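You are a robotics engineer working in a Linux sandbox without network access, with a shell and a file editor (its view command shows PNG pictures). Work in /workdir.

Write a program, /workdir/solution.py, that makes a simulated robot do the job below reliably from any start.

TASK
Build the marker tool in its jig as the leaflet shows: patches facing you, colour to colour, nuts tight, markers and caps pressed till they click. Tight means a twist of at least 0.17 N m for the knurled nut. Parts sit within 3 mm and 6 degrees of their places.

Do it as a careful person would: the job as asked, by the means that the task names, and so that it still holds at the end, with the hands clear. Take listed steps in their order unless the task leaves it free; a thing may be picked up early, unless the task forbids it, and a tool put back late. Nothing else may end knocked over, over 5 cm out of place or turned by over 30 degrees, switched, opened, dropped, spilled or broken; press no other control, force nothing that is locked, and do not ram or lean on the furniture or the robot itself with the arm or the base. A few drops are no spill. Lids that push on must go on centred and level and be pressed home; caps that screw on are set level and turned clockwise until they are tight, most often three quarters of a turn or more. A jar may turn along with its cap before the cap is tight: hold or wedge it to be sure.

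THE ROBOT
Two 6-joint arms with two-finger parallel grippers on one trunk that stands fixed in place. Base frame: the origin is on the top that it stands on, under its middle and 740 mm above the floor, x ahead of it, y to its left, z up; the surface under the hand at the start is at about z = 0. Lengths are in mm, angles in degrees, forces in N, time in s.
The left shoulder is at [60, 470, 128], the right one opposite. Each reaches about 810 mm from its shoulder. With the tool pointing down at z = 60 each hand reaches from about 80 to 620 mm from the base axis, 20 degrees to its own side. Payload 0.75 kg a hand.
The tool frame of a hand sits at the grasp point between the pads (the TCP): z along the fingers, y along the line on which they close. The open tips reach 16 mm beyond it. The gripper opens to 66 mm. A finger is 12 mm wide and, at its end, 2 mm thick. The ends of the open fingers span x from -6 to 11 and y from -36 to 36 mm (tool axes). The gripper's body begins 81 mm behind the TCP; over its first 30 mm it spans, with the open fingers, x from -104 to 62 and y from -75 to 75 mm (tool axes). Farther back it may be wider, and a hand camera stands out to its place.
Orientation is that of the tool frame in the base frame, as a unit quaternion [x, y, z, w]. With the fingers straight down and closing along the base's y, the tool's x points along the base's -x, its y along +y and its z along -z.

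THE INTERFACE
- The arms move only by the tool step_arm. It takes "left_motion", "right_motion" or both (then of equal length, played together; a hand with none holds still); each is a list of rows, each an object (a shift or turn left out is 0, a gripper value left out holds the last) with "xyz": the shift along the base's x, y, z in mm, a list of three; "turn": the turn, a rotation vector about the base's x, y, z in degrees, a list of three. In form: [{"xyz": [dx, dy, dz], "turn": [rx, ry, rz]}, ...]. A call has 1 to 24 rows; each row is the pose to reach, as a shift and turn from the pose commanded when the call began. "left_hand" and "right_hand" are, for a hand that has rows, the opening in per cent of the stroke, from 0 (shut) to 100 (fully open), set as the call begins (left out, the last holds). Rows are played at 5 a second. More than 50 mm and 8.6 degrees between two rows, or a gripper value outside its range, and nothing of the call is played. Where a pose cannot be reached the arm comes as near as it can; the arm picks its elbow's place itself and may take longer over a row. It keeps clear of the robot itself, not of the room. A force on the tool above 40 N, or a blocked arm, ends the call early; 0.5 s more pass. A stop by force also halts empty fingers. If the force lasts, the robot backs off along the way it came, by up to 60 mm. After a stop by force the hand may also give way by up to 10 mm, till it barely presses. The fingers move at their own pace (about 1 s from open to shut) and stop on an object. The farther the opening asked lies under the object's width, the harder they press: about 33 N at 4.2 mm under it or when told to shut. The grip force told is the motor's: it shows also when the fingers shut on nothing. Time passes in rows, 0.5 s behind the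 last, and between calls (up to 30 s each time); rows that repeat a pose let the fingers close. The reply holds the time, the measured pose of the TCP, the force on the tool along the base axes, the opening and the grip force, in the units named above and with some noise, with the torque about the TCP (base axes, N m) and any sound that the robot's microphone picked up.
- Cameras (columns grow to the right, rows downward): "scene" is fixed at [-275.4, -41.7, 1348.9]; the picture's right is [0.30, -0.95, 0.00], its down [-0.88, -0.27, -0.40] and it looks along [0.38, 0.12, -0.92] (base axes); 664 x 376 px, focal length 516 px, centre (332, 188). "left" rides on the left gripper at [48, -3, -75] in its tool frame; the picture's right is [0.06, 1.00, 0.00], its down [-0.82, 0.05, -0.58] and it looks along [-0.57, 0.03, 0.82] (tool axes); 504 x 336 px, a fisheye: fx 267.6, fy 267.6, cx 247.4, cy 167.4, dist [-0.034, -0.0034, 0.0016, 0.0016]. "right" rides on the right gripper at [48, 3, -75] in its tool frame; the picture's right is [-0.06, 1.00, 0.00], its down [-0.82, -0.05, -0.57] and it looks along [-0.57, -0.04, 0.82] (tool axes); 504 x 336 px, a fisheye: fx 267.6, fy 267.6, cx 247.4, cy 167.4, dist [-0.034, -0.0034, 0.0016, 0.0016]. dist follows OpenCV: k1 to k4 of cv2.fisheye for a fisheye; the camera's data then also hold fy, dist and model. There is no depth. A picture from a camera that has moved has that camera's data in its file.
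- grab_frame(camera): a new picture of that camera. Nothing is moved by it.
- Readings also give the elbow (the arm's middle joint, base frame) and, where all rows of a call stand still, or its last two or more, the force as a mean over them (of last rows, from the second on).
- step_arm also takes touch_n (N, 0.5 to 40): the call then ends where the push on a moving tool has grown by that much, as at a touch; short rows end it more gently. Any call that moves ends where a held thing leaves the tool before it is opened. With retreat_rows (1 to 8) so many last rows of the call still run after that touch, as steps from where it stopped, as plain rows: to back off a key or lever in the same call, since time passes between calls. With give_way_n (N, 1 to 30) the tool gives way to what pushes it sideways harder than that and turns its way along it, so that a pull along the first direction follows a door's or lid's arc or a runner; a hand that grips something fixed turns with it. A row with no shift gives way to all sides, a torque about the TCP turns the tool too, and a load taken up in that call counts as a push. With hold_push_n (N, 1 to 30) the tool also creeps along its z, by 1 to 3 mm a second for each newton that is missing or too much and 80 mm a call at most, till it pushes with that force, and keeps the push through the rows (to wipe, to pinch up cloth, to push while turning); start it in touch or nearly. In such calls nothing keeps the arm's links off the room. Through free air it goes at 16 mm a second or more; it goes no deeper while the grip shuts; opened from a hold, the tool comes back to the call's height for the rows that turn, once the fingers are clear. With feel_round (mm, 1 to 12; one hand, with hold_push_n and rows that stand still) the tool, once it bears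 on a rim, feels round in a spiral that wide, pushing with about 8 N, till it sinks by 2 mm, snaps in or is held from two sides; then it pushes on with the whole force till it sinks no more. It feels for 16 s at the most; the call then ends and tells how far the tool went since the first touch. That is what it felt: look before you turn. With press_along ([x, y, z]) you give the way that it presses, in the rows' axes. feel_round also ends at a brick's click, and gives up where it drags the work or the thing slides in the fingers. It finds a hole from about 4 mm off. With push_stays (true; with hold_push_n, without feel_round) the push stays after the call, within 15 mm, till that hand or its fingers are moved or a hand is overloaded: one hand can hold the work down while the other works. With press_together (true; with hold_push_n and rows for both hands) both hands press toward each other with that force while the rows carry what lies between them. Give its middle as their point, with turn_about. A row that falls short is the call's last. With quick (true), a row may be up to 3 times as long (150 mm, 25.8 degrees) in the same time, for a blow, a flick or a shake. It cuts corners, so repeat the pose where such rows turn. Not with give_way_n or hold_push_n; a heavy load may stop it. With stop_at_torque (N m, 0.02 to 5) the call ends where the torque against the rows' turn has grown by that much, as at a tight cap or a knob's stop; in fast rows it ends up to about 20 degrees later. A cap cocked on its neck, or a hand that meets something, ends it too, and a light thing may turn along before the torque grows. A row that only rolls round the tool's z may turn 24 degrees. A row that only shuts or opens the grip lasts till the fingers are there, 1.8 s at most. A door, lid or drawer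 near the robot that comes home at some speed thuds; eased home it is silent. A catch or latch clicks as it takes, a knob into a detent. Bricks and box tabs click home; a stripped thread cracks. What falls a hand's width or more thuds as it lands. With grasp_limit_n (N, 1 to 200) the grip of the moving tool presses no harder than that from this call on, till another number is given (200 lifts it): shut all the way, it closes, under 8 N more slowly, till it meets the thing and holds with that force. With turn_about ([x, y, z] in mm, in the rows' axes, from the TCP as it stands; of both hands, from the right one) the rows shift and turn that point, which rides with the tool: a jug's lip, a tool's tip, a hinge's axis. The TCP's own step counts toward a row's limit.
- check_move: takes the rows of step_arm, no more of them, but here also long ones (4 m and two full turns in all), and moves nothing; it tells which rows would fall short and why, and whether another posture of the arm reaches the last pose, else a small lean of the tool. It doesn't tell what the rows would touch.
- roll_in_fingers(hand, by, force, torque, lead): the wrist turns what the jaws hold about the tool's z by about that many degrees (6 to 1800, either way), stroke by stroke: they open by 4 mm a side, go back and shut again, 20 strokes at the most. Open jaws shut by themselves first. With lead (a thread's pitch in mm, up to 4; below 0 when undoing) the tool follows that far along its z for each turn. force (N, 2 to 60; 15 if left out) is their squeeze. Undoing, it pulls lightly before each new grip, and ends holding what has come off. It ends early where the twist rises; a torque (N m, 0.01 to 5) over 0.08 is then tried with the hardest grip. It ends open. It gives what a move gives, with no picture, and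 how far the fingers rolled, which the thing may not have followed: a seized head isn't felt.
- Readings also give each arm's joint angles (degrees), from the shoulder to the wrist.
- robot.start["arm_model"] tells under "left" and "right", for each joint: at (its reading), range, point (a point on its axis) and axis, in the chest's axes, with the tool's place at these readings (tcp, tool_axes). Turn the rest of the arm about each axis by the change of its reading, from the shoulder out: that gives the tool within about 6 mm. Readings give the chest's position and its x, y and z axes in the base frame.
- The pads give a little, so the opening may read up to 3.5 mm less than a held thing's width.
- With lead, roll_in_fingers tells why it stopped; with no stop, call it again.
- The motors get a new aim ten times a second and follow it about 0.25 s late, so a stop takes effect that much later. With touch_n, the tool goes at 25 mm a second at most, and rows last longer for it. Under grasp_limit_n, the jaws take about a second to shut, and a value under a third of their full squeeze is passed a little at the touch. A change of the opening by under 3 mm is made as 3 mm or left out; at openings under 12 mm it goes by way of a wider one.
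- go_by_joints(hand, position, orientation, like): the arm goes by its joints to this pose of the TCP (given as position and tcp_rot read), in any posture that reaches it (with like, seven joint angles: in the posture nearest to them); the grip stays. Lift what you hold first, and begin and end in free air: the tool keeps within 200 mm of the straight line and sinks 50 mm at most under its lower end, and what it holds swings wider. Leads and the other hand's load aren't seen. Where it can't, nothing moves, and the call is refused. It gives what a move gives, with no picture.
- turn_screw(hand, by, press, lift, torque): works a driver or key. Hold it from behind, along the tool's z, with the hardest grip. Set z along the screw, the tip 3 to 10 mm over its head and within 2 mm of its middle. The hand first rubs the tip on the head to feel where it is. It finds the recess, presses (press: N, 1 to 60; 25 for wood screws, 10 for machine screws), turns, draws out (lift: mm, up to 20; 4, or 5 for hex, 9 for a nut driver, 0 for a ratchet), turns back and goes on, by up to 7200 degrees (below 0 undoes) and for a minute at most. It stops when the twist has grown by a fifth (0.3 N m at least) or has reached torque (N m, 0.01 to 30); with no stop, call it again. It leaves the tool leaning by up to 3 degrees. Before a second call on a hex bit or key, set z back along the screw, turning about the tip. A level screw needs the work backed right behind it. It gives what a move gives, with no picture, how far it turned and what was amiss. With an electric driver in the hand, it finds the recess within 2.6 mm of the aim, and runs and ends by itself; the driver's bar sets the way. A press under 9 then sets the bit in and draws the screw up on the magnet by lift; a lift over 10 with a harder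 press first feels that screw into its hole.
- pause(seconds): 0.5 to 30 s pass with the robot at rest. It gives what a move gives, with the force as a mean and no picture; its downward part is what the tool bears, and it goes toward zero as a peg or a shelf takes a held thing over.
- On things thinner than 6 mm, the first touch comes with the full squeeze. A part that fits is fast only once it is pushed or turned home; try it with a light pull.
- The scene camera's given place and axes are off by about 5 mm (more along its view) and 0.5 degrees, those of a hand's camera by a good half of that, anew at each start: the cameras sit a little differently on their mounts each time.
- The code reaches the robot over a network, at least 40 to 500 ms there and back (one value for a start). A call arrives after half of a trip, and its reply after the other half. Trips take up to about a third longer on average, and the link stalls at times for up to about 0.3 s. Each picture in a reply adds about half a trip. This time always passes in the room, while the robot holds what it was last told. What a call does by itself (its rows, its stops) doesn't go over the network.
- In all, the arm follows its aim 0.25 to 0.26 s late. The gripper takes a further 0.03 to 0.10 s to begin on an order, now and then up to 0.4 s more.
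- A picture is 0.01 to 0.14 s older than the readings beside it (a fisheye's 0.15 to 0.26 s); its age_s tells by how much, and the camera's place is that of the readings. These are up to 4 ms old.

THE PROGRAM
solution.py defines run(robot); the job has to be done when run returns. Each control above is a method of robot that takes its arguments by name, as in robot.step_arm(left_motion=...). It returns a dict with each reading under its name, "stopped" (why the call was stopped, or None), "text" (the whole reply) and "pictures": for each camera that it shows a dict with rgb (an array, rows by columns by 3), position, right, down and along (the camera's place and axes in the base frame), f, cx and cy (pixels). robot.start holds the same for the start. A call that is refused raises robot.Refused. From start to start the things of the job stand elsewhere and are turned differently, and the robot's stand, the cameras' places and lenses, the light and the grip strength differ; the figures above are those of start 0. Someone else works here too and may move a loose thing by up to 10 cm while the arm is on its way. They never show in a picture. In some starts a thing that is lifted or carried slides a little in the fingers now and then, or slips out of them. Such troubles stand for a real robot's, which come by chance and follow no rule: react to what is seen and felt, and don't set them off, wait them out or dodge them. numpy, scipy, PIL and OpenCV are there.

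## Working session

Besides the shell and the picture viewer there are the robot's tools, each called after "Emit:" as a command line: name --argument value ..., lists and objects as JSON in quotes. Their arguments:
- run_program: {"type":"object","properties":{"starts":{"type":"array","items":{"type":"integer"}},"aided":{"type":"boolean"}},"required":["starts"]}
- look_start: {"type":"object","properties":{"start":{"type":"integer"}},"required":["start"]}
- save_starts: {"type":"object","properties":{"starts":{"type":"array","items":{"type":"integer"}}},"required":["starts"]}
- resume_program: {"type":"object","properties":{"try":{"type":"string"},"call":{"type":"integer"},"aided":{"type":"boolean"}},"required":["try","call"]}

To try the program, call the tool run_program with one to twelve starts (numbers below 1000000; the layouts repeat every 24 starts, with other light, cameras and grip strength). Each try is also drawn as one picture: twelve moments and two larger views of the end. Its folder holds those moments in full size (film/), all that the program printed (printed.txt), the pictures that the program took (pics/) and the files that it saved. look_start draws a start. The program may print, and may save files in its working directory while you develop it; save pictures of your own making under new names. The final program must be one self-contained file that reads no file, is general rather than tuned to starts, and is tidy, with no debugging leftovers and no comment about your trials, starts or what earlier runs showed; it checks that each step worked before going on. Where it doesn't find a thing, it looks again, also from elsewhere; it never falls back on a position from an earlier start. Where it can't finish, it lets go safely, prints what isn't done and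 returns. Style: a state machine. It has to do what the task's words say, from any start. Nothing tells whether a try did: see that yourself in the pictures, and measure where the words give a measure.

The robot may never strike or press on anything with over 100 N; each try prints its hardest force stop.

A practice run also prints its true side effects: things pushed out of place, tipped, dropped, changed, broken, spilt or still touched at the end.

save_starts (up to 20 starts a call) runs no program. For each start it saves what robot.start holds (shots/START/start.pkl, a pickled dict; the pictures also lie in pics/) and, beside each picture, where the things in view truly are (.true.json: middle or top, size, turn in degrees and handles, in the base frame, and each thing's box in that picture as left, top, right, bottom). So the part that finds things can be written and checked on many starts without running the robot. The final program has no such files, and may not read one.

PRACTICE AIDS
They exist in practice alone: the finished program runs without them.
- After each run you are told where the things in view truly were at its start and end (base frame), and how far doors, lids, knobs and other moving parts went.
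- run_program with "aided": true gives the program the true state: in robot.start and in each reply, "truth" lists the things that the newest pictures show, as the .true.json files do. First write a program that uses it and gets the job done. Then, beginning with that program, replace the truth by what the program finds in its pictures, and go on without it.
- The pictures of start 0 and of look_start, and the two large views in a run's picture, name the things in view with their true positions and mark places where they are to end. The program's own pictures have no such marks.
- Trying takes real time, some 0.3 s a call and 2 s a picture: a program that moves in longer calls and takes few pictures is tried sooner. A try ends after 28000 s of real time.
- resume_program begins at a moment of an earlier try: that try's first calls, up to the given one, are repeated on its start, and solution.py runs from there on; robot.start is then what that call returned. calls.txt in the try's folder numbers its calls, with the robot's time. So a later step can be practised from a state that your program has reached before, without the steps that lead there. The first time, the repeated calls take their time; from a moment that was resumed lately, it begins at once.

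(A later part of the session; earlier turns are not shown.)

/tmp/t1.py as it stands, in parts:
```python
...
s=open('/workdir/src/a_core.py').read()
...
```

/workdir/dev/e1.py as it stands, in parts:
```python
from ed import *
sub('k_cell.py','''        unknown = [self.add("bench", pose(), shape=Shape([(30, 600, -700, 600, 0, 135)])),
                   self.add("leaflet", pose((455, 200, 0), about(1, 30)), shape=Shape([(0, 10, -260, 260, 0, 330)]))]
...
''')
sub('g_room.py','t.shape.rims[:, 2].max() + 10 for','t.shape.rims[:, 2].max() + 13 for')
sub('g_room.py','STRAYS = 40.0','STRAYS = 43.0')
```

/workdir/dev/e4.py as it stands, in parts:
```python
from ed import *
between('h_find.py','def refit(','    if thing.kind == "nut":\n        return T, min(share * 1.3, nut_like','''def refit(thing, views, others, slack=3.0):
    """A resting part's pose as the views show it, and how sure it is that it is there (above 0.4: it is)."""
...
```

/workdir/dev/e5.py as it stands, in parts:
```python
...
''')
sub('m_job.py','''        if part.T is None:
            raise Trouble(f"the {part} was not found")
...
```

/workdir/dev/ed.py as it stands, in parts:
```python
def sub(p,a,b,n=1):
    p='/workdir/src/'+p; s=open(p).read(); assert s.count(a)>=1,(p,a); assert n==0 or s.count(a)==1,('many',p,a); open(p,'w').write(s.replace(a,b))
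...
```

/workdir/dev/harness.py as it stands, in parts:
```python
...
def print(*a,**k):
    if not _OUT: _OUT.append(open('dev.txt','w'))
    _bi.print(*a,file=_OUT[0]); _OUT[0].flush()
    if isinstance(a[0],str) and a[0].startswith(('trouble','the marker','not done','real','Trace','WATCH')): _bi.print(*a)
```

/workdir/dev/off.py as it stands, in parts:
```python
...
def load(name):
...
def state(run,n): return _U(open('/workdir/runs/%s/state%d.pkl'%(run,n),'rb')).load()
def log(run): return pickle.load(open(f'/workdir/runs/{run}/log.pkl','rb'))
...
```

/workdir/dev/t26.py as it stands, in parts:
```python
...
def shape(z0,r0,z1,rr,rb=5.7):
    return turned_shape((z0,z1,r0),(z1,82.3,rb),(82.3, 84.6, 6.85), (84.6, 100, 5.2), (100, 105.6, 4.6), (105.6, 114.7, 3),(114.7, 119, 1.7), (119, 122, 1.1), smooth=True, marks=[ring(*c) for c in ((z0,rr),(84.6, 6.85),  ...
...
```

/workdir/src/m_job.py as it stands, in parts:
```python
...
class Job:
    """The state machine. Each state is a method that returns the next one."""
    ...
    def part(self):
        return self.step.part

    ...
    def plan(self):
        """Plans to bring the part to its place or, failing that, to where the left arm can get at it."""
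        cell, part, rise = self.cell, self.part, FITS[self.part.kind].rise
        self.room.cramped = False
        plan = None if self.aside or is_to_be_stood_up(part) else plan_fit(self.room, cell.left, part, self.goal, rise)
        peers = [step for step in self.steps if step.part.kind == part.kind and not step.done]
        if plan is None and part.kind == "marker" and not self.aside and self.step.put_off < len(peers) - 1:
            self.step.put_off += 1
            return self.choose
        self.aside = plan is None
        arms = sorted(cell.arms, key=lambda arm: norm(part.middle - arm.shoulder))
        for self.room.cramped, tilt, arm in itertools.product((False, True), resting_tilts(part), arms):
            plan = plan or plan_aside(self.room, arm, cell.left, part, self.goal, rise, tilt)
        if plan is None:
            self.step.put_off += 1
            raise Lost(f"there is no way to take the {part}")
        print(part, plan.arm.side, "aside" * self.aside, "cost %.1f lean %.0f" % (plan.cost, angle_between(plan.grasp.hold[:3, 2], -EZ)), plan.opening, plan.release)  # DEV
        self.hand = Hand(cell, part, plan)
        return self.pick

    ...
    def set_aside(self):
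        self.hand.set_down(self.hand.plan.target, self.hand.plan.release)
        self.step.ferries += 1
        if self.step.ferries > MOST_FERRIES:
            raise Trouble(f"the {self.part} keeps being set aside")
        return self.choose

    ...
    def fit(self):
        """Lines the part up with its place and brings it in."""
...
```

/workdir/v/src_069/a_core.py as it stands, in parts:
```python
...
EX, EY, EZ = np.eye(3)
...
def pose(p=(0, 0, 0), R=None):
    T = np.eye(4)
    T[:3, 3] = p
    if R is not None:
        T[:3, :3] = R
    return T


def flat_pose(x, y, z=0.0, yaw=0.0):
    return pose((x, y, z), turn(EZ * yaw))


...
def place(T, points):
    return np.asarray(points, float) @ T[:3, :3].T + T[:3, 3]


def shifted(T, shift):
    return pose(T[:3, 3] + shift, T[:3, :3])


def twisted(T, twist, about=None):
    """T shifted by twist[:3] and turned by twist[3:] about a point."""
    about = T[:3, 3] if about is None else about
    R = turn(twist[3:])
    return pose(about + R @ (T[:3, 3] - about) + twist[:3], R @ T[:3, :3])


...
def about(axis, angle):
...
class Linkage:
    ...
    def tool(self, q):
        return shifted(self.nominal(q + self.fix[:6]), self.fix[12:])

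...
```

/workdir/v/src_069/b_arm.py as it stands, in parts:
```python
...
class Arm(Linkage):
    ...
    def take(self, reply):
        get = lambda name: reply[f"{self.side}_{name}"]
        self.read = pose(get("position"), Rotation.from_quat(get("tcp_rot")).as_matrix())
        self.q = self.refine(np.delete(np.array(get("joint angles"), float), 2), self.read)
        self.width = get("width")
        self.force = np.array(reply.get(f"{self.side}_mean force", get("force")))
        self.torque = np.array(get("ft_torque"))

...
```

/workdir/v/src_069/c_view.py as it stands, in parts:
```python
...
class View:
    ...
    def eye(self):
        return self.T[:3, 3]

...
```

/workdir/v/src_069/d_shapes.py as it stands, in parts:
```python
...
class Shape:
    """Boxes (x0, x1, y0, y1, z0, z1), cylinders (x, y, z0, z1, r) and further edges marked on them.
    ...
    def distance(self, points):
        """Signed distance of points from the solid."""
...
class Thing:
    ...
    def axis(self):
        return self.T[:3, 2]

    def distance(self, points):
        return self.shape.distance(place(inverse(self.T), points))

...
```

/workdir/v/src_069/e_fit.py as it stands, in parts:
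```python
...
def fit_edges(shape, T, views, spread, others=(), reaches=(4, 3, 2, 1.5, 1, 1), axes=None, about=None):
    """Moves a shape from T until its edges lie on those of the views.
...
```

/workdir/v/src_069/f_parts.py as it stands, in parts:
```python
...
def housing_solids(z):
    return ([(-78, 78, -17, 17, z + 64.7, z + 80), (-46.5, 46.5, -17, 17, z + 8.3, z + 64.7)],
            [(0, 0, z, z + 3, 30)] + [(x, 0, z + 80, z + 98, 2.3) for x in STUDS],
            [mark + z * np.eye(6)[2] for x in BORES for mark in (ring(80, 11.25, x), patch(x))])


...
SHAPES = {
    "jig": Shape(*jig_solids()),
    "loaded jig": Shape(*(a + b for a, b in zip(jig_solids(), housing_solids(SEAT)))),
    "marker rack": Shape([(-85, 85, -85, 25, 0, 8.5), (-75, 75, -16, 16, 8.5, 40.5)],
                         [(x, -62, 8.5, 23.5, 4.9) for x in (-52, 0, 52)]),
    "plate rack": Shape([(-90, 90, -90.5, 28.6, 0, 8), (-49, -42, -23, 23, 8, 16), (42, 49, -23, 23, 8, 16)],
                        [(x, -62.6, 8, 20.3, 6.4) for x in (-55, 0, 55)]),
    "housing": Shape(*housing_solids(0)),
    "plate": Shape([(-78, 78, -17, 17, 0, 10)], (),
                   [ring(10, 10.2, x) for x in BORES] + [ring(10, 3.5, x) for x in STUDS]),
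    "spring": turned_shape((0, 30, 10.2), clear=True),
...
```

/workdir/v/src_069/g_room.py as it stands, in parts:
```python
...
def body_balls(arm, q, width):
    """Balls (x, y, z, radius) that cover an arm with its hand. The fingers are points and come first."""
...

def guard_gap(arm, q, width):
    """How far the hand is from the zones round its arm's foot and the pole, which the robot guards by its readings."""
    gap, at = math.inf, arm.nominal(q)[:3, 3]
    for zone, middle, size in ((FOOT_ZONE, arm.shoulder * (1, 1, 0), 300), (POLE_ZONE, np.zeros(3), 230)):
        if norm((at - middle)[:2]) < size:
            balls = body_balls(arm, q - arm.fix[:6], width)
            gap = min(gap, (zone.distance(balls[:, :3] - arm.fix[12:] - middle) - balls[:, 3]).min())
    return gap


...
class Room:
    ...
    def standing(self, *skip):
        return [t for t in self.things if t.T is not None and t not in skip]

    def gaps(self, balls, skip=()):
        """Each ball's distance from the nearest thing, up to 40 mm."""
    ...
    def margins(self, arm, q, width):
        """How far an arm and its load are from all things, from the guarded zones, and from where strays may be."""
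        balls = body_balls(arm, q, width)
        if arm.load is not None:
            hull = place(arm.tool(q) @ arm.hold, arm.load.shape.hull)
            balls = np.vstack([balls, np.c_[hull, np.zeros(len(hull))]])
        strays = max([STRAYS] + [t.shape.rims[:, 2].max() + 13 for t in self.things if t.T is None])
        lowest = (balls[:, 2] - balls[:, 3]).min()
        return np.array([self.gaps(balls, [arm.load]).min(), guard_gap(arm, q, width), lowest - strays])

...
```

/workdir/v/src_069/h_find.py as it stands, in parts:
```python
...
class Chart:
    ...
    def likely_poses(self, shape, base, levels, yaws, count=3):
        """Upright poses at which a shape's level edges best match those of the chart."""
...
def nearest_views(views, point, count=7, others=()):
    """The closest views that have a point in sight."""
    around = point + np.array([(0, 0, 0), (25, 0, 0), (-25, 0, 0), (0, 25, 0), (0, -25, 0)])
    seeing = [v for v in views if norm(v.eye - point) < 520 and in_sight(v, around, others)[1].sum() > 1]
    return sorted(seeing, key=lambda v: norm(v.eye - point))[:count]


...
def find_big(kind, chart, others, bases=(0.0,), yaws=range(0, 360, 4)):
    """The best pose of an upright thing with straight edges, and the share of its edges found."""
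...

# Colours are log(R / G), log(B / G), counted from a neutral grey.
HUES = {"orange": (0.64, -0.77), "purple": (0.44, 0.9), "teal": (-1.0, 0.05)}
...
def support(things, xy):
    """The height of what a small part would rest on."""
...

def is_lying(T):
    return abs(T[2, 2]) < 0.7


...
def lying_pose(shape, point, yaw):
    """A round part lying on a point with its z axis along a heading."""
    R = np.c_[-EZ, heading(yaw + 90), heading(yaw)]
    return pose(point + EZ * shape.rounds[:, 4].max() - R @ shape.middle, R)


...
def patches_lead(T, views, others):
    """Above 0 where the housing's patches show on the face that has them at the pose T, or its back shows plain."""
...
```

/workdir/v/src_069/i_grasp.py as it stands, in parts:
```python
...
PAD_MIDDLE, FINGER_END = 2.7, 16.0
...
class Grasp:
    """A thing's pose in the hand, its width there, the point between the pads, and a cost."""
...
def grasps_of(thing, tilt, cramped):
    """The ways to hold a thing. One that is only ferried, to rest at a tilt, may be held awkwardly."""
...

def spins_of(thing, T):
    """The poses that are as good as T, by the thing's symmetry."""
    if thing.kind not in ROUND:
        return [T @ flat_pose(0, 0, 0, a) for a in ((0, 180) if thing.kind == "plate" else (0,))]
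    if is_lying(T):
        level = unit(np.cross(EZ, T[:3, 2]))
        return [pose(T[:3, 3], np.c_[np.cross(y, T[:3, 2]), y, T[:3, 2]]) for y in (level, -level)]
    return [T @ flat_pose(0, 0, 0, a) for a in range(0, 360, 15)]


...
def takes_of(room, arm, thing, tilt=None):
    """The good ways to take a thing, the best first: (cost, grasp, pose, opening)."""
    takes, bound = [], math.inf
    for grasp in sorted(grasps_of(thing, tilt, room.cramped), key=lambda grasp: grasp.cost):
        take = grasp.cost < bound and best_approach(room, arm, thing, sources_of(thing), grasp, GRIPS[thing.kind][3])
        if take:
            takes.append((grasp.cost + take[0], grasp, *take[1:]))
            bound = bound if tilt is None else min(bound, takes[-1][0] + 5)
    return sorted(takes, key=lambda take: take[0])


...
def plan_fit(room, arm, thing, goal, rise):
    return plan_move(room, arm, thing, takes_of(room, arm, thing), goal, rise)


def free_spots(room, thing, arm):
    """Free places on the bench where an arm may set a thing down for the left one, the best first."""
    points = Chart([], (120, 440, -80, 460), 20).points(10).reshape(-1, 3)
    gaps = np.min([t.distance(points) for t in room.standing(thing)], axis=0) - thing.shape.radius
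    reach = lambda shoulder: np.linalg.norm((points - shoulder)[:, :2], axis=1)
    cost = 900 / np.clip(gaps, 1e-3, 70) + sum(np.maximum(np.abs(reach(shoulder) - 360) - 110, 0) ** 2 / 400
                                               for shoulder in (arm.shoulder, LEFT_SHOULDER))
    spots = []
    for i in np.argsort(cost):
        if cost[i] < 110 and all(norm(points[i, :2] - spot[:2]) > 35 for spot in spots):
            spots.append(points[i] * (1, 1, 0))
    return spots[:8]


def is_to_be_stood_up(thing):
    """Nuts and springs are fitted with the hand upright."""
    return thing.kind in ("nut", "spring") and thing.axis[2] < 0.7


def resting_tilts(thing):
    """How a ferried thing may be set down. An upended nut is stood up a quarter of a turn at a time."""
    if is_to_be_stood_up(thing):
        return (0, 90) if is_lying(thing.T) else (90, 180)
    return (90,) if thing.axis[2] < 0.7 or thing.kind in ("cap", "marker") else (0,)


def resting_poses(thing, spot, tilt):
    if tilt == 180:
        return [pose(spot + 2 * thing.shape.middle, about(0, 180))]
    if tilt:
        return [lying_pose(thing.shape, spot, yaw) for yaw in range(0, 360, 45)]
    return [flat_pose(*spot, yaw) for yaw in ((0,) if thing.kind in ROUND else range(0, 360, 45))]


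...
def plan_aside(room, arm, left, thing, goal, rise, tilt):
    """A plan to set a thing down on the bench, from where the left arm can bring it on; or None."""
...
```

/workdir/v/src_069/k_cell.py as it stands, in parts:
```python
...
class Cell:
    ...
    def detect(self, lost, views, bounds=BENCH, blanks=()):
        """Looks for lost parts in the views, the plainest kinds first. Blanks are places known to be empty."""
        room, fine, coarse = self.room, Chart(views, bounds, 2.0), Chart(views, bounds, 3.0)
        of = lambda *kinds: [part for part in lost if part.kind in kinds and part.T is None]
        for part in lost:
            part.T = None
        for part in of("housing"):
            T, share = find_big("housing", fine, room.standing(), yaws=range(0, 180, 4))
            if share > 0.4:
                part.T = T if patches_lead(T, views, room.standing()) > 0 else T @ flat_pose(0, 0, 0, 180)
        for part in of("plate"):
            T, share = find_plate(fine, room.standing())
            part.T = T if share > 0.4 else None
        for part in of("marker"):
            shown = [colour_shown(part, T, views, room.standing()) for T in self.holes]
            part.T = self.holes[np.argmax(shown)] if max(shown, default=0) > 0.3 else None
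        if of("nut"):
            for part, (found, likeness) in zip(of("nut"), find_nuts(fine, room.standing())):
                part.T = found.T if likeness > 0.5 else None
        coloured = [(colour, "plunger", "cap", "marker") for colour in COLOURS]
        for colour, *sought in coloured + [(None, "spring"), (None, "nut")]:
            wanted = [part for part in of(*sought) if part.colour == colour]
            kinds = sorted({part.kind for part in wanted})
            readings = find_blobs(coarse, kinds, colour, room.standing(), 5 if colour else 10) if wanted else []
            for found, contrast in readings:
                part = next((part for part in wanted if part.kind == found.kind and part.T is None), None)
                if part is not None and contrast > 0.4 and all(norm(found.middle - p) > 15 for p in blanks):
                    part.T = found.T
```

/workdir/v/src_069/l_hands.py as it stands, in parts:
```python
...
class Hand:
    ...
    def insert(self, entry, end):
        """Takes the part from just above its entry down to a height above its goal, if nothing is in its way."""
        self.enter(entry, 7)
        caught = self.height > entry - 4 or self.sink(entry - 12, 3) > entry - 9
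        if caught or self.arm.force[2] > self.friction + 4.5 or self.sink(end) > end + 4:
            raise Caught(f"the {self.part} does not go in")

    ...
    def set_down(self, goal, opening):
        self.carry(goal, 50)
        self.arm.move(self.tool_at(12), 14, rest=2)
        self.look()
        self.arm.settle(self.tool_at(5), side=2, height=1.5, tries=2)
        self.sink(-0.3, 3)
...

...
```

```bash
cd /workdir/dev; grep -n -B3 "inspect orange cap" ../runs/067_start273/printed.txt | grep "t="; sed -n 60,100p off.py
```

```text
478-[825 t=1423] purple cap
487-[850 t=1474] orange cap
class _U(_pk.Unpickler):
    def persistent_load(s,k):
        return None if k=='robot' else {} if k=='cache' else SHAPES[k[6:]] if k.startswith('shape:') else getattr(prog,k[6:])
def state(run,n): return _U(open('/workdir/runs/%s/state%d.pkl'%(run,n),'rb')).load()
def log(run): return pickle.load(open(f'/workdir/runs/{run}/log.pkl','rb'))
def trace(run,a=0,b=None,side='left'):
    D=log(run); L=Linkage(side); k0=side=='right'; G=D['log']
    for i,(n,k,r) in list(enumerate(G))[a:b]:
        if side+'_position' not in r or n=='grab_frame': print(D['first']+i+1,n); continue
        T=pose(r[side+'_position'],Rotation.from_quat(r[side+'_tcp_rot']).as_matrix()); q=L.refine(np.delete(np.array(r[side+'_joint angles'],float),2),T)
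        aim=G[min(i+1,len(G)-1)][2]['_arms'][k0]['aim_q']; L.fix=r['_arms'][k0]['fix']
        print(D['first']+i+1,n[:4],len(k.get(side+'_motion',[])),L.tool(q)[:3,3],'d',twist_between(T,L.nominal(aim)).round(1),'dq',aim-q,'F',np.array(r.get(side+'_mean force',r[side+'_force'])),r[side+'_width'],r['stopped'] or '')
def pics(run,calls=None):
    D=log(run); return [list(r['pictures'].values())[0]['rgb'] for i,(n,k,r) in enumerate(D['log']) if n=='grab_frame' and (calls is None or D['first']+i+1 in calls)]
def bright(i,g=1.7): return (255*np.clip(i*g/255,0,1)**0.75).astype(np.uint8)
def plot(curves,w=420,h=320,title=''):
    A=np.full((h,w,3),255,np.uint8); al=np.vstack([np.c_[x,y] for x,y in curves]); lo,hi=al.min(0),al.max(0); hi=np.maximum(hi,lo+1e-6)
    f=lambda p:np.c_[20+(p[:,0]-lo[0])/(hi[0]-lo[0])*(w-40),h-20-(p[:,1]-lo[1])/(hi[1]-lo[1])*(h-50)].astype(np.int32)
    for k,(x,y) in enumerate(curves):
        P=f(np.c_[x,y]); col=[(200,0,0),(0,130,0),(0,0,220),(200,120,0),(150,0,150),(0,150,150)][k%6]; cv2.polylines(A,[P],False,col,1,cv2.LINE_AA)
        for p in P: cv2.circle(A,tuple(map(int,p)),2,col,-1)
    cv2.putText(A,'%s x %.2f..%.2f y %.2f..%.2f'%(title,lo[0],hi[0],lo[1],hi[1]),(5,15),0,0.45,(0,0,0),1,cv2.LINE_AA); return A
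def views_of(run,c):
    """views of a run's pictures, by call number, with the calibration of cell c"""
    D=log(run); out={}
    for i,(n,k,r) in enumerate(D['log']):
        if 'left_position' in r:
            for a in c.arms: a.take(r)
        if n=='grab_frame': out[D['first']+i+1]=View(c.arms[k['camera']=='right'],r['pictures'][k['camera']])
    return out
def drawn(v,th,r=45,s=4,gain=1.7,T=None):
    T=th.T if T is None else T; A,M=crop(v,place(T,th.shape.middle),r,s,gain)
    for u in edge_samples(v,th.shape,T,spacing=2.5)[1]: cv2.circle(A,tuple(int(x) for x in M@np.r_[u,1]),1,(255,0,0),-1)
    return A
```

```bash
cd /workdir/dev; cat > /tmp/p1.py <<'E'
import sys; sys.path.insert(0,'/workdir/dev')
from off import *
job=state('067_start273',850); cell=job.cell; room=job.room
job.step=[s for s in job.steps if not s.done][0]; part=job.part; print(part,part.middle,part.axis)
for cramped in (False,True):
  room.cramped=cramped
  for yaw in (-6,0,6):
    row=[]
    for dx,dy,dz in ((0,0,0),(-3,0,0),(3,0,0),(0,-3,0),(0,3,0),(0,0,-1.5),(0,0,1.5),(20,0,0)):
        part.T=lying_pose(part.shape,np.array([140+dx,-20+dy,dz],float),yaw)
        p=plan_fit(room,cell.left,part,job.goal,60); row.append('%.0f'%p.cost if p else '-')
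    print(cramped,yaw,row)
print(free_spots(room,part,cell.right))
E
timeout 250 python3 /tmp/p1.py
```

```text
orange cap [139.76 -19.46   8.84] [ 1. -0.  0.]
False -6 ['17', '16', '18', '18', '16', '19', '16', '19']
False 0 ['15', '14', '15', '15', '14', '15', '14', '16']
False 6 ['14', '14', '15', '14', '15', '15', '14', '15']
True -6 ['17', '16', '17', '17', '16', '19', '16', '19']
True 0 ['15', '14', '15', '15', '14', '15', '14', '16']
True 6 ['14', '14', '15', '14', '15', '15', '14', '15']
[array([140., -20.,   0.]), array([180., -20.,   0.]), array([120.,  20.,   0.]), array([140., -60.,   0.]), array([180., -60.,   0.]), array([120.,  60.,   0.]), array([220.,   0.,   0.]), array([220., -40.,   0.])]
```

```bash
cd /workdir; python3 - <<'E'
import cv2,glob,numpy as np
fs=['runs/069_start321/pics/%s.png'%n for n in ('757_right','766_left','769_left','775_right','785_right','794_left','909_left','912_left','915_left')]
ims=[(255*np.clip(cv2.imread(f)[::-1,::-1]*1.4/255,0,1)**0.8).astype(np.uint8).copy() for f in fs]
for f,i in zip(fs,ims): cv2.putText(i,f.split('/')[-1],(5,20),0,0.6,(0,255,255),2)
cv2.imwrite('v/a.png',np.vstack([np.hstack(ims[k:k+3]) for k in (0,3,6)]))
E
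```

```text
(no output)
```

View /workdir/v/a.png

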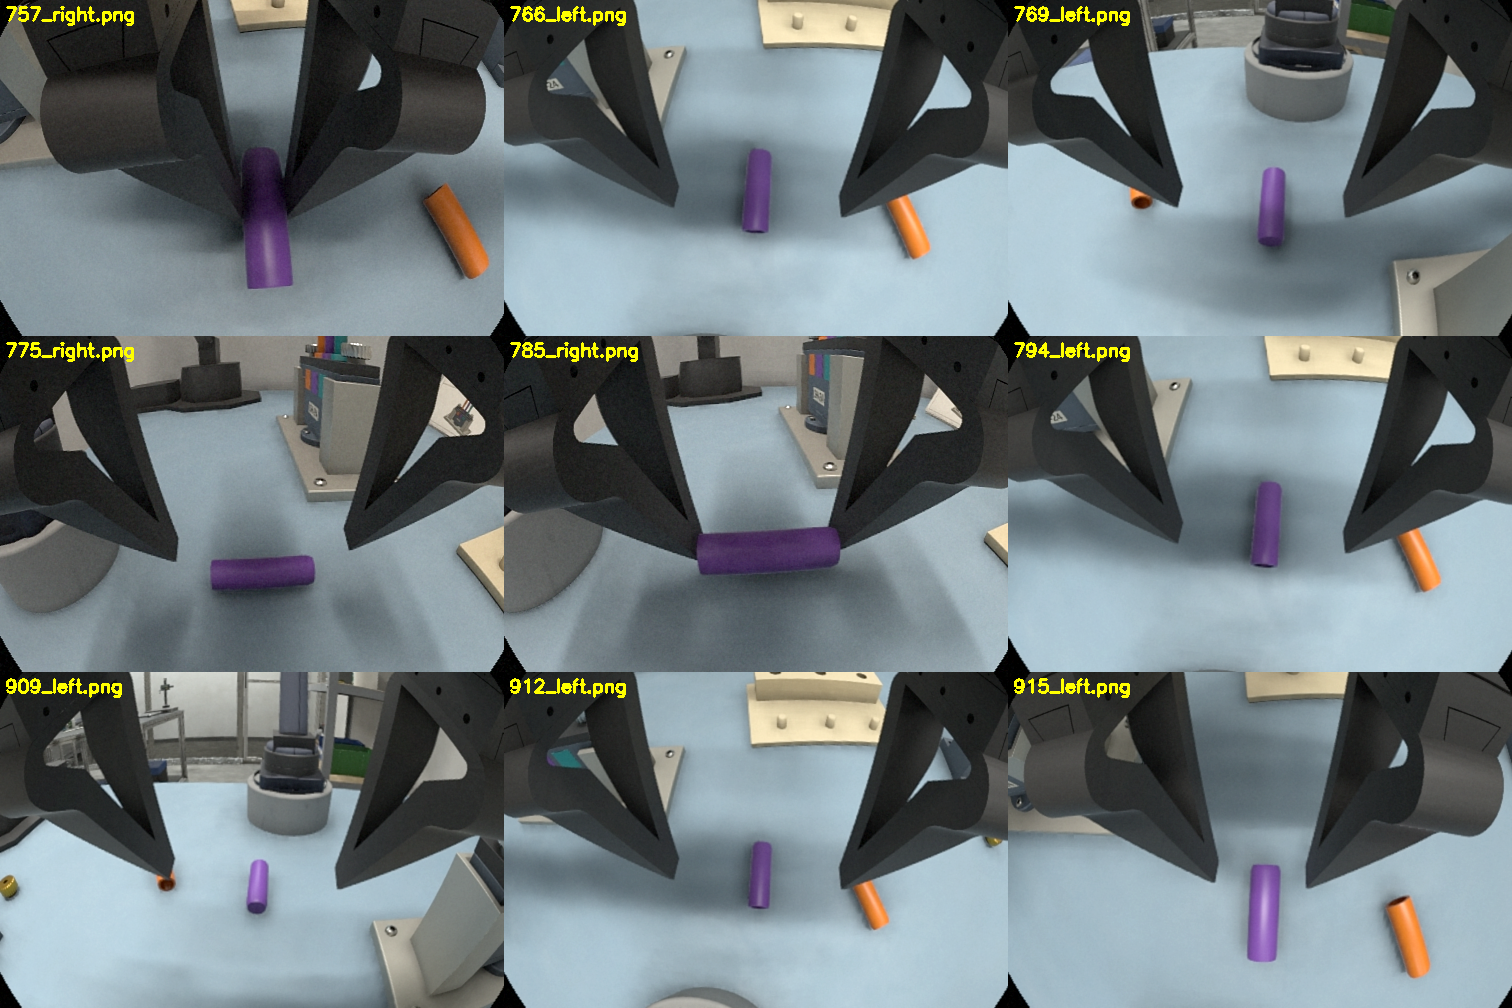

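```bash
cd /workdir/dev; cat > /tmp/p1.py <<'E'
import sys; sys.path.insert(0,'/workdir/dev')
from off import *
job=state('067_start273',850); cell=job.cell; room=job.room
job.step=[s for s in job.steps if not s.done][0]; part=job.part
for dz in (-2,-2.5,-3,-4,-5):
    part.T=lying_pose(part.shape,np.array([139,-21,dz],float),0); room.cramped=False
    p=plan_fit(room,cell.left,part,job.goal,60)
    q=None if p else plan_aside(room,cell.right,cell.left,part,job.goal,60,90)
    print(dz,p and round(p.cost),q and (round(q.cost),q.grasp.width,place(q.target,part.shape.middle)))
E
timeout 250 python3 /tmp/p1.py; cd ..; cat runs/06[5-7]*/printed.txt runs/068*/dev.txt | grep "inspect .*cap" | sed 's/[][]/ /g' | awk '{print $6}' | sort -n | awk '{a[NR]=$1} END{print NR, a[1],a[2],a[3],a[4],a[5],a[int(NR*.1)],a[int(NR/2)]}'
```

```text
-2 15 None
-2.5 15 None
-3 None (13, np.float64(49.1), array([140. , -20. ,   7.4]))
-4 None (22, np.float64(49.1), array([140. , -20. ,   7.4]))
-5 None None
264 4.54 5.18 5.18 5.37 5.69 6.37 8.05
```

```bash
cd /workdir; cat > /tmp/t3.py <<'E'
import sys; sys.path.insert(0,'/workdir/dev')
from ed import *
sub('f_parts.py','''    "housing": Shape(*housing_solids(0)),
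''','''    "housing": Shape(*housing_solids(0)),
    "fallen housing": Shape([(-78, 78, 19.7, 35, 0, 34), (-46.5, 46.5, -36.7, 19.7, 0, 34)]),
''')
sub('h_find.py','''# Colours are log(R / G)''','''def find_housing(chart, others):
    """The best pose of the housing, which stands on its foot or, if it fell, lies propped up by it."""
    shape, fits = SHAPES["housing"], [find_big("housing", chart, others, yaws=range(0, 180, 4))]
    for base in (6.0, 14.0, 22.0) if fits[0][1] < 0.4 else ():
        for flat in chart.likely_poses(SHAPES["fallen housing"], base, (34,), range(0, 360, 4), 2):
            views = nearest_views(chart.views, flat[:3, 3])
            for slope in (-2, 9, 20):
                T = flat @ pose(17 * EZ, about(0, -90 - slope)) @ pose(-45 * EZ)
                fits.append(fit_edges(shape, T, views, (5, 5, 5, 8, 8, 4), others, (8, 6, 4, 3, 2, 1.5, 1, 1)))
    T, share = max(fits, key=lambda fit: fit[1] + 0.1 * (fit is fits[0]))
    return T if patches_lead(T, chart.views, others) > 0 else T @ flat_pose(0, 0, 0, 180), share


# Colours are log(R / G)''')
between('k_cell.py','''        for part in of("housing"):''','''        for part in of("marker"):''','''        for part in of("housing", "plate"):
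            T, share = (find_housing if part.kind == "housing" else find_plate)(fine, room.standing())
            part.T = T if share > 0.4 else None
''')
sub('h_find.py','''def is_lying(T):''','''def raised(thing, others):
    """A part's pose, lifted where it seems sunk a little into what it rests on."""
    lowest = min(place(thing.T, thing.shape.rims), key=lambda point: point[2])
    sunk = support(others, lowest[:2]) - lowest[2]
    return shifted(thing.T, sunk * EZ) if 1 < sunk < 7 else thing.T


def is_lying(T):''')
sub('m_job.py','''        self.room.cramped = False
''','''        self.room.cramped, part.T = False, raised(part, self.room.standing(part))
''')
sub('i_grasp.py','''def spins_of(thing, T):''','''def flange_grasps(housing):
    """The ways to hold a fallen housing: from above, by an end of its flange and short of the stud."""
    up = np.sign(housing.T[2, 1])
    for x, side, slant in itertools.product((63, -63), (1, -1), (0, 15, -15)):
        R = about(2, slant) @ np.c_[side * up * EX, side * EZ, -up * EY]
        between = np.array([PAD_MIDDLE, 0, FINGER_END - 6 + abs(slant) / 12])
        yield Grasp(R, np.array([x, 11.5 * up, 72.35]), between, 15.3, abs(slant) / 5)


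def spins_of(thing, T):''')
sub('i_grasp.py','''    takes, bound = [], math.inf
    for grasp in sorted(grasps_of(thing, tilt, room.cramped), key=lambda grasp: grasp.cost):
''','''    takes, bound, fallen = [], math.inf, is_fallen_housing(thing)
    grasps = flange_grasps(thing) if fallen else grasps_of(thing, tilt, room.cramped)
    for grasp in sorted(grasps, key=lambda grasp: grasp.cost):
''')
sub('i_grasp.py','bound = bound if tilt is None else min(','bound = bound if tilt is None or fallen else min(')
sub('i_grasp.py','''def flange_grasps(housing):''','''def is_fallen_housing(thing):
    return thing.kind == "housing" and is_lying(thing.T)


def flange_grasps(housing):''')
sub('i_grasp.py','''    """Nuts and springs are fitted with the hand upright."""
    return thing.kind in ("nut", "spring") and thing.axis[2] < 0.7''','''    """Nuts, springs and the housing are fitted with the hand upright."""
    return thing.kind in ("nut", "spring", "housing") and thing.axis[2] < 0.7''')
sub('i_grasp.py','''    if is_to_be_stood_up(thing):
        return (0, 90)''','''    if thing.kind == "housing":
        return (0,)
    if is_to_be_stood_up(thing):
        return (0, 90)''')
sub('i_grasp.py','''def resting_poses(thing, spot, tilt):
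''','''def resting_poses(thing, spot, tilt):
    """A fallen housing is let go on the rim of its foot, so that the hand clears the bench; it then rocks upright."""
    if is_fallen_housing(thing):
        up = np.sign(thing.T[2, 1])
        tipped = twisted(pose(), 15 * up * np.eye(6)[3], -30 * up * EY)
        return [flat_pose(*spot, yaw) @ tipped for yaw in range(0, 360, 30)]
''')
sub('i_grasp.py','''axis=0) - thing.shape.radius
''','''axis=0)
    gaps -= 55 if thing.kind == "housing" else thing.shape.radius  # its flange can overhang low things
''')
sub('i_grasp.py','''            if is_to_be_stood_up(thing):
                onward =''','''            if room.gaps(hull_balls(thing.shape, thing.T), [thing]).min() < 7:
                continue
            if is_to_be_stood_up(thing):
                onward =''')
sub('g_room.py','''            hull = place(arm.tool(q) @ arm.hold, arm.load.shape.hull)
            balls = np.vstack([balls, np.c_[hull, np.zeros(len(hull))]])
''','''            balls = np.vstack([balls, hull_balls(arm.load.shape, arm.tool(q) @ arm.hold)])
''')
sub('g_room.py','''def guard_gap(''','''def hull_balls(shape, T):
    return np.c_[place(T, shape.hull), np.zeros(len(shape.hull))]


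def guard_gap(''')
sub('m_job.py','''        self.hand.set_down(self.hand.plan.target, self.hand.plan.release)
        self.step.ferries += 1
''','''        plan = self.hand.plan
        rocks = self.part is self.housing and is_lying(plan.source)
        self.hand.set_down(plan.target, 66 if rocks else plan.release)
        self.step.lost = rocks
        self.step.ferries += 1
''')
E
python3 /tmp/t3.py; cat > dev/x13.py <<'E'
_LIMIT=420
def _STOP(job,where=None):
    for s in job.steps[1:]:
        if s.part.T is None and s.troubles<2: s.troubles=2; job.step=job.steps[0]; job.aside=False
    return job.steps[0].done or job.steps[0].troubles>2
def run(robot):
    job=Job(robot); robot.cell=job.cell; job.run()
E
python3 dev/build.py x13.py; cd dev; timeout 100 python3 dry.py 2 | tail -3
```

```text
2 0 28s nut[430, -145, 8] r>aside c6 l0; purple cap[308, 66, 8] l>aside(end) c6 l90
```

Emit:
resume_program --try "069_start317" --call 84

```text
start 317: the program ran to its end; ended at 373 s after 108 calls; force stops 0; side effects: none; picture: runs/070_start317/film.png
truly, at the start (base frame, mm): tool housing middle [49.0, 255.0, 49.0], turned 60.0 degrees; retaining plate middle [283.0, 457.0, 21.0], turned -74.0 degrees; coil spring middle [226.0, 123.0, 25.0], turned -66.0 degrees; orange plunger middle [365.0, 319.0, 25.0], turned 4.0 degrees; coil spring middle [256.0, 271.0, 25.0], turned 71.0 degrees; purple plunger middle [411.0, 193.0, 25.0], turned 56.0 degrees; coil spring middle [310.0, 229.0, 15.0], turned 153.0 degrees; teal plunger middle [476.0, 496.0, 25.0], turned 54.0 degrees; orange marker middle [367.0, -70.0, 69.0], turned 93.0 degrees; orange marker cap middle [274.0, -157.0, 13.0], turned 146.0 degrees; purple marker middle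 [370.0, -122.0, 69.0], turned 93.0 degrees; purple marker cap middle [158.0, 177.0, 8.0], turned -147.0 degrees; teal marker middle [364.0, -18.0, 69.0], turned 93.0 degrees; teal marker cap middle [124.0, 57.0, 8.0], turned 163.0 degrees; knurled nut middle [117.0, -4.0, 8.0], turned -34.0 degrees; knurled nut middle [429.0, -107.0, 8.0], turned 2.0 degrees
truly, at the end (base frame, mm): tool housing middle [220.0, 165.0, 59.0], turned -90.0 degrees; retaining plate middle [283.0, 457.0, 21.0], turned -74.0 degrees; coil spring middle [360.0, 104.0, 15.0], turned -51.0 degrees; orange plunger middle [357.0, 315.0, 25.0], turned 5.0 degrees; purple plunger middle [411.0, 193.0, 25.0], turned 56.0 degrees; coil spring middle [310.0, 229.0, 15.0], turned 153.0 degrees; teal plunger middle [476.0, 496.0, 25.0], turned 54.0 degrees; orange marker middle [367.0, -70.0, 69.0], turned 93.0 degrees; orange marker cap middle [274.0, -157.0, 13.0], turned 146.0 degrees; purple marker middle [370.0, -122.0, 69.0], turned 93.0 degrees; purple marker cap middle [160.0, 176.0, 8.0], turned 19.0 degrees; teal marker middle [364.0, -18.0, 69.0], turned 93.0 degrees; teal marker cap middle [124.0, 57.0, 8.0], turned 163.0 degrees; knurled nut middle [117.0, -4.0, 8.0], turned -34.0 degrees; knurled nut middle [429.0, -107.0, 8.0], turned 2.0 degrees; contour slice middle [275.0, -360.0, 31.0], turned -91.0 degrees
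not done: spring, spring, spring, teal plunger, purple plunger, orange plunger, plate, nut, nut, teal marker, purple marker, orange marker, teal cap, purple cap, orange cap
real 146 s cpu 65 s
```

```bash
cd /workdir; cut -c1-150 runs/070_start317/dev.txt | head -70
```

```text
988 719 [28 19 35 56 49 31 14 53 54 43 31 45 42 59 43  2 11 10 44 50] [0.07 0.06 0.06 0.02 0.02 0.02]
1411 1123 [51 27 55 80 75 37 33 85 81 67 62 78 61 79 62 18 21 20 63 68] [0.09 0.09 0.14 0.02 0.03 0.03]
['purple cap']
[45 t=234] housing
  inspect housing [153.7  217.87  32.47] [ 0.96 -0.28  0.01] 2 0.75
housing left aside cost 15.3 lean 90 35.3 27.3
  pick housing [-0.19 -1.18 -0.11  1.74 -0.56  0.73] 0.63
  pick housing [ 0.4  -0.37 -1.18 -0.79 -1.41  0.17] 0.62
  grip 15.8 [-0.17  0.32  0.43  0.2  -0.41  0.19]
  hold [-0.62  0.38 -0.57  0.25  0.66 -0.27] 0.53 15.6 1
  hold [-0.7   0.3  -0.36  0.32  0.44 -0.28] 0.55 15.6 2
  sink -0.3 [ 0.56  0.41  1.21  0.44 -0.14 -0.12] [-1.5  2.7  5.9]
[71 t=312] housing
  found housing [426.69 421.7   50.23]
[79 t=327] housing
housing left  cost 4.1 lean 0 54 54
  pick housing [-1.43 -0.78 -1.03 -0.7   0.27 -0.14] 1
  pick housing [-0.32  0.4  -0.52  0.17  0.07  0.01] 1
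  grip 33.4 [ 0.   -0.84 -0.24  0.35 -0.15 -0.04]
  hold [ 0.22 -0.59 -0.67  0.93  0.17  0.06] 0.72 33.4 1
  hold [ 0.14 -0.86 -0.64  1.14  0.14  0.07] 0.76 33.4 2
  drift [-0.26 -0.    0.03] 0.84
  anchor [ 0.   -0.01  0.  ] 0.84
  anchor goal [-0.27 -0.    0.03] 2.81
  hold [ 0.1  -0.96 -0.61  1.2   0.11  0.06] 0.76 33.4 3
  drift [ 0.2  -0.4   1.94] 0.76
  anchor [ 0.02 -0.    0.06] 0.75
  anchor goal [ 0.22 -0.43  2.  ] 2.81
  aligned [-0.02  0.02 -0.24] [ 0.21 -0.15  0.03]
  enter 3 [-0.82  1.56  4.83  0.93  0.23 -0.19] [-0.9  1.1  3.6]
  sink -3 [-0.06 -0.67 -1.07 -0.13  0.16  0.16] [ 0.4 -2.2 12.5]
  drift [ 0.56 -0.55  1.22] 0.75
  drift [ 0.98  1.11 -0.19] 0.64
  check [0.27 0.44 0.88 0.   0.04 0.12] 0.62
[108 t=373] housing
not done: spring, spring, spring, teal plunger, purple plunger, orange plunger, plate, nut, nut, teal marker, purple marker, orange marker, teal cap, 
real 146 s cpu 65 s
```

View /workdir/runs/070_start317/film.png

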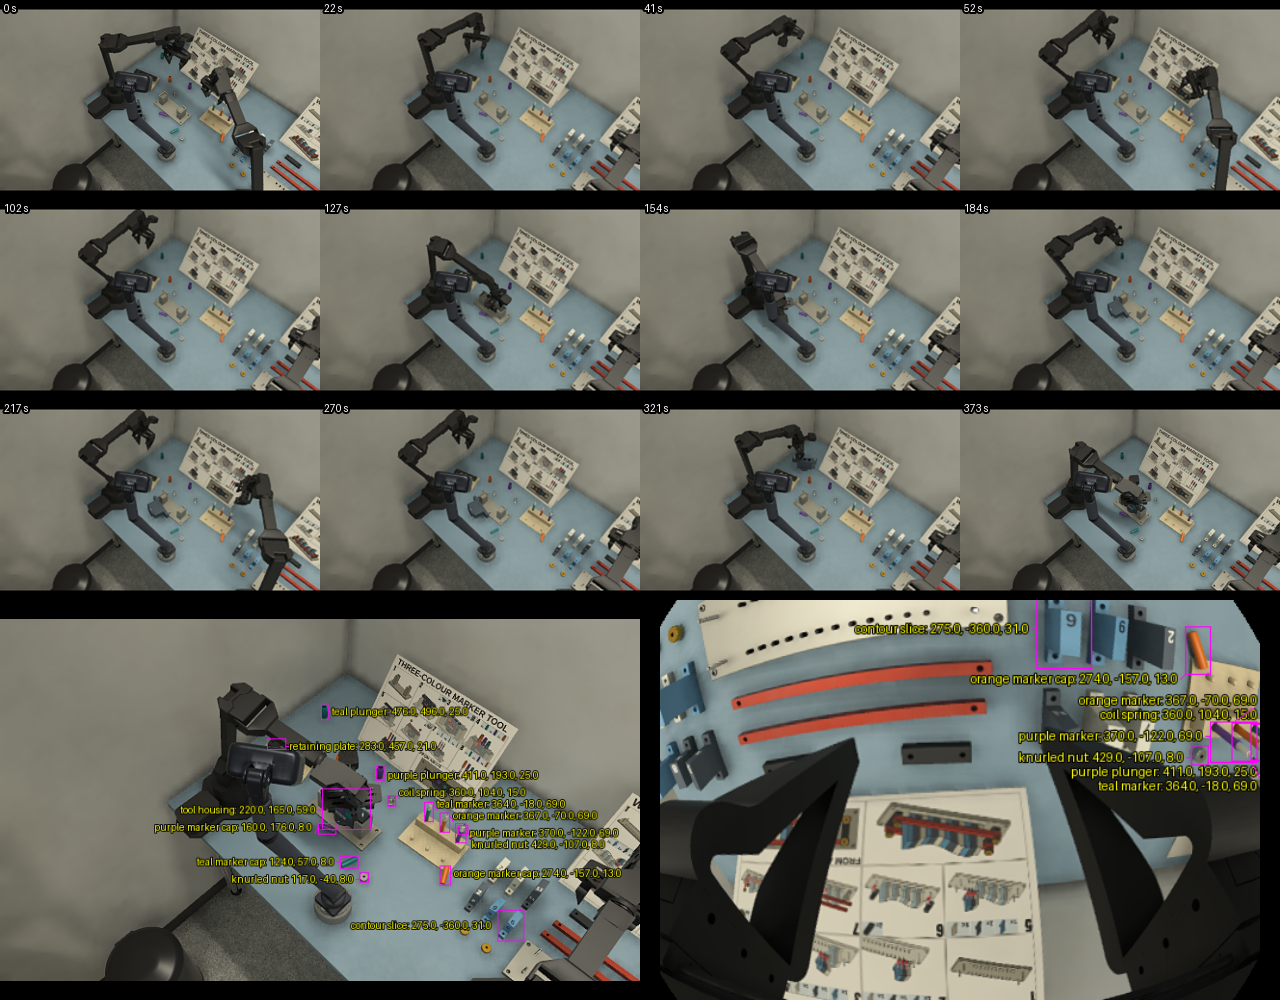

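```bash
cd /workdir/dev; cat > /tmp/p2.py <<'E'
import sys; sys.path.insert(0,'/workdir/dev')
from off import *
job=state('070_start317',45); cell=job.cell; room=job.room
D=log('070_start317'); part=job.housing
pl=[t for t in room.things if str(t)=='orange plunger'][0]; print(pl.middle)
room.things=[t for t in room.things if t is pl]
for i,(n,k,r) in list(enumerate(D['log']))[55:72]:
    if 'left_position' in r and n!='grab_frame':
        a=cell.left; a.take(r); b=body_balls(a,a.q,a.width); g=pl.distance(b[:,:3])-b[:,3]; j=g.argmin()
        print(i+1,n,len(k.get('left_motion',[])),a.T[:3,3],a.q,a.width,'gap %.1f'%g[j],j-120,b[j],a.force)
E
timeout 100 python3 /tmp/p2.py
```

```text
[366.08 316.41  25.67]
56 step_arm 5 [156.43 141.57  76.85] [ 77.75  10.71 107.22  -8.32  73.51 -29.27] 34.9 gap 239.5 -5 [193.63 145.09 100.82   0.  ] [ 0.1  -2.13  3.97]
58 step_arm 4 [156.98 145.27  58.14] [ 78.19  11.46 110.26  -9.73  69.09 -27.24] 34.9 gap 233.0 -4 [197.43 148.55  93.5    0.  ] [ 0.82 -1.72  4.03]
59 step_arm 2 [157.97 146.1   58.51] [ 78.25  11.4  110.32 -10.19  69.22 -26.82] 34.9 gap 232.1 -4 [198.14 149.35  94.19   0.  ] [ 1.3 -0.3 -1. ]
60 step_arm 5 [157.57 146.19  58.42] [ 78.22  11.42 110.31 -10.02  69.27 -26.77] 15.8 gap 236.9 -4 [188.61 152.06  93.59   0.  ] [ 0.61 -3.23  0.3 ]
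61 step_arm 6 [155.98 147.11  86.34] [ 78.26   8.83 107.89  -9.41  74.56 -27.78] 15.6 gap 243.5 -6 [179.73 154.26 101.41   0.  ] [-0.17  0.04 -8.  ]
63 step_arm 24 [417.09 352.48 133.14] [  45.01    1.38  143.27 -108.02   61.93   48.31] 15.6 gap 42.6 0 [318.59 310.21  97.5   19.  ] [-1.3 -0.2  1.8]
64 step_arm 1 [417.09 352.49 132.95] [  45.01    1.42  143.27 -108.05   61.94   48.36] 15.6 gap 42.5 0 [318.59 310.22  97.3   19.  ] [-1.47  0.06  1.73]
65 step_arm 6 [417.42 352.3   93.63] [  45.07   10.3   144.24 -112.68   65.36   58.57] 15.6 gap 20.3 0 [319.03 310.04  57.67  19.  ] [ 1.39 -1.5   3.18]
67 step_arm 2 [417.09 352.71  86.95] [  45.03   11.63  144.37 -113.23   65.66   59.8 ] 15.6 gap 16.6 -103 [376.24 317.69  66.19   0.  ] [-1.9  1.   3.1]
68 step_arm 3 [417.93 351.88  83.36] [  45.09   13.16  144.32 -114.29   66.92   60.75] 15.6 gap 12.2 -103 [377.09 317.44  61.65   0.  ] [-1.5  2.7  5.9]
69 step_arm 2 [417.93 351.87  83.25] [  45.12   13.16  144.27 -114.15   66.89   60.6 ] 15.6 gap 12.1 -103 [377.09 317.41  61.56   0.  ] [-0.2  0.7 -0.9]
70 step_arm 4 [421.08 352.35  97.29] [  44.88   11.8   144.02 -114.66   68.3    61.03] 61.6 gap 2.8 -103 [376.79 317.14  51.81   0.  ] [-1.4   4.03 15.15]
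71 step_arm 7 [381.38 341.37 105.23] [  54.12    8.1   147.44 -105.51   71.92   59.28] 66.0 gap 9.2 -105 [356.36 320.32  58.77   0.  ] [ 5.29 -5.19 -6.66]
72 step_arm 23 [426.51 464.55 135.08] [ -1.59   3.91 103.44   3.54  73.15 -94.49] 66.0 gap 152.9 -110 [391.68 459.19 119.41   0.  ] [-1.62 -0.25  1.89]
```

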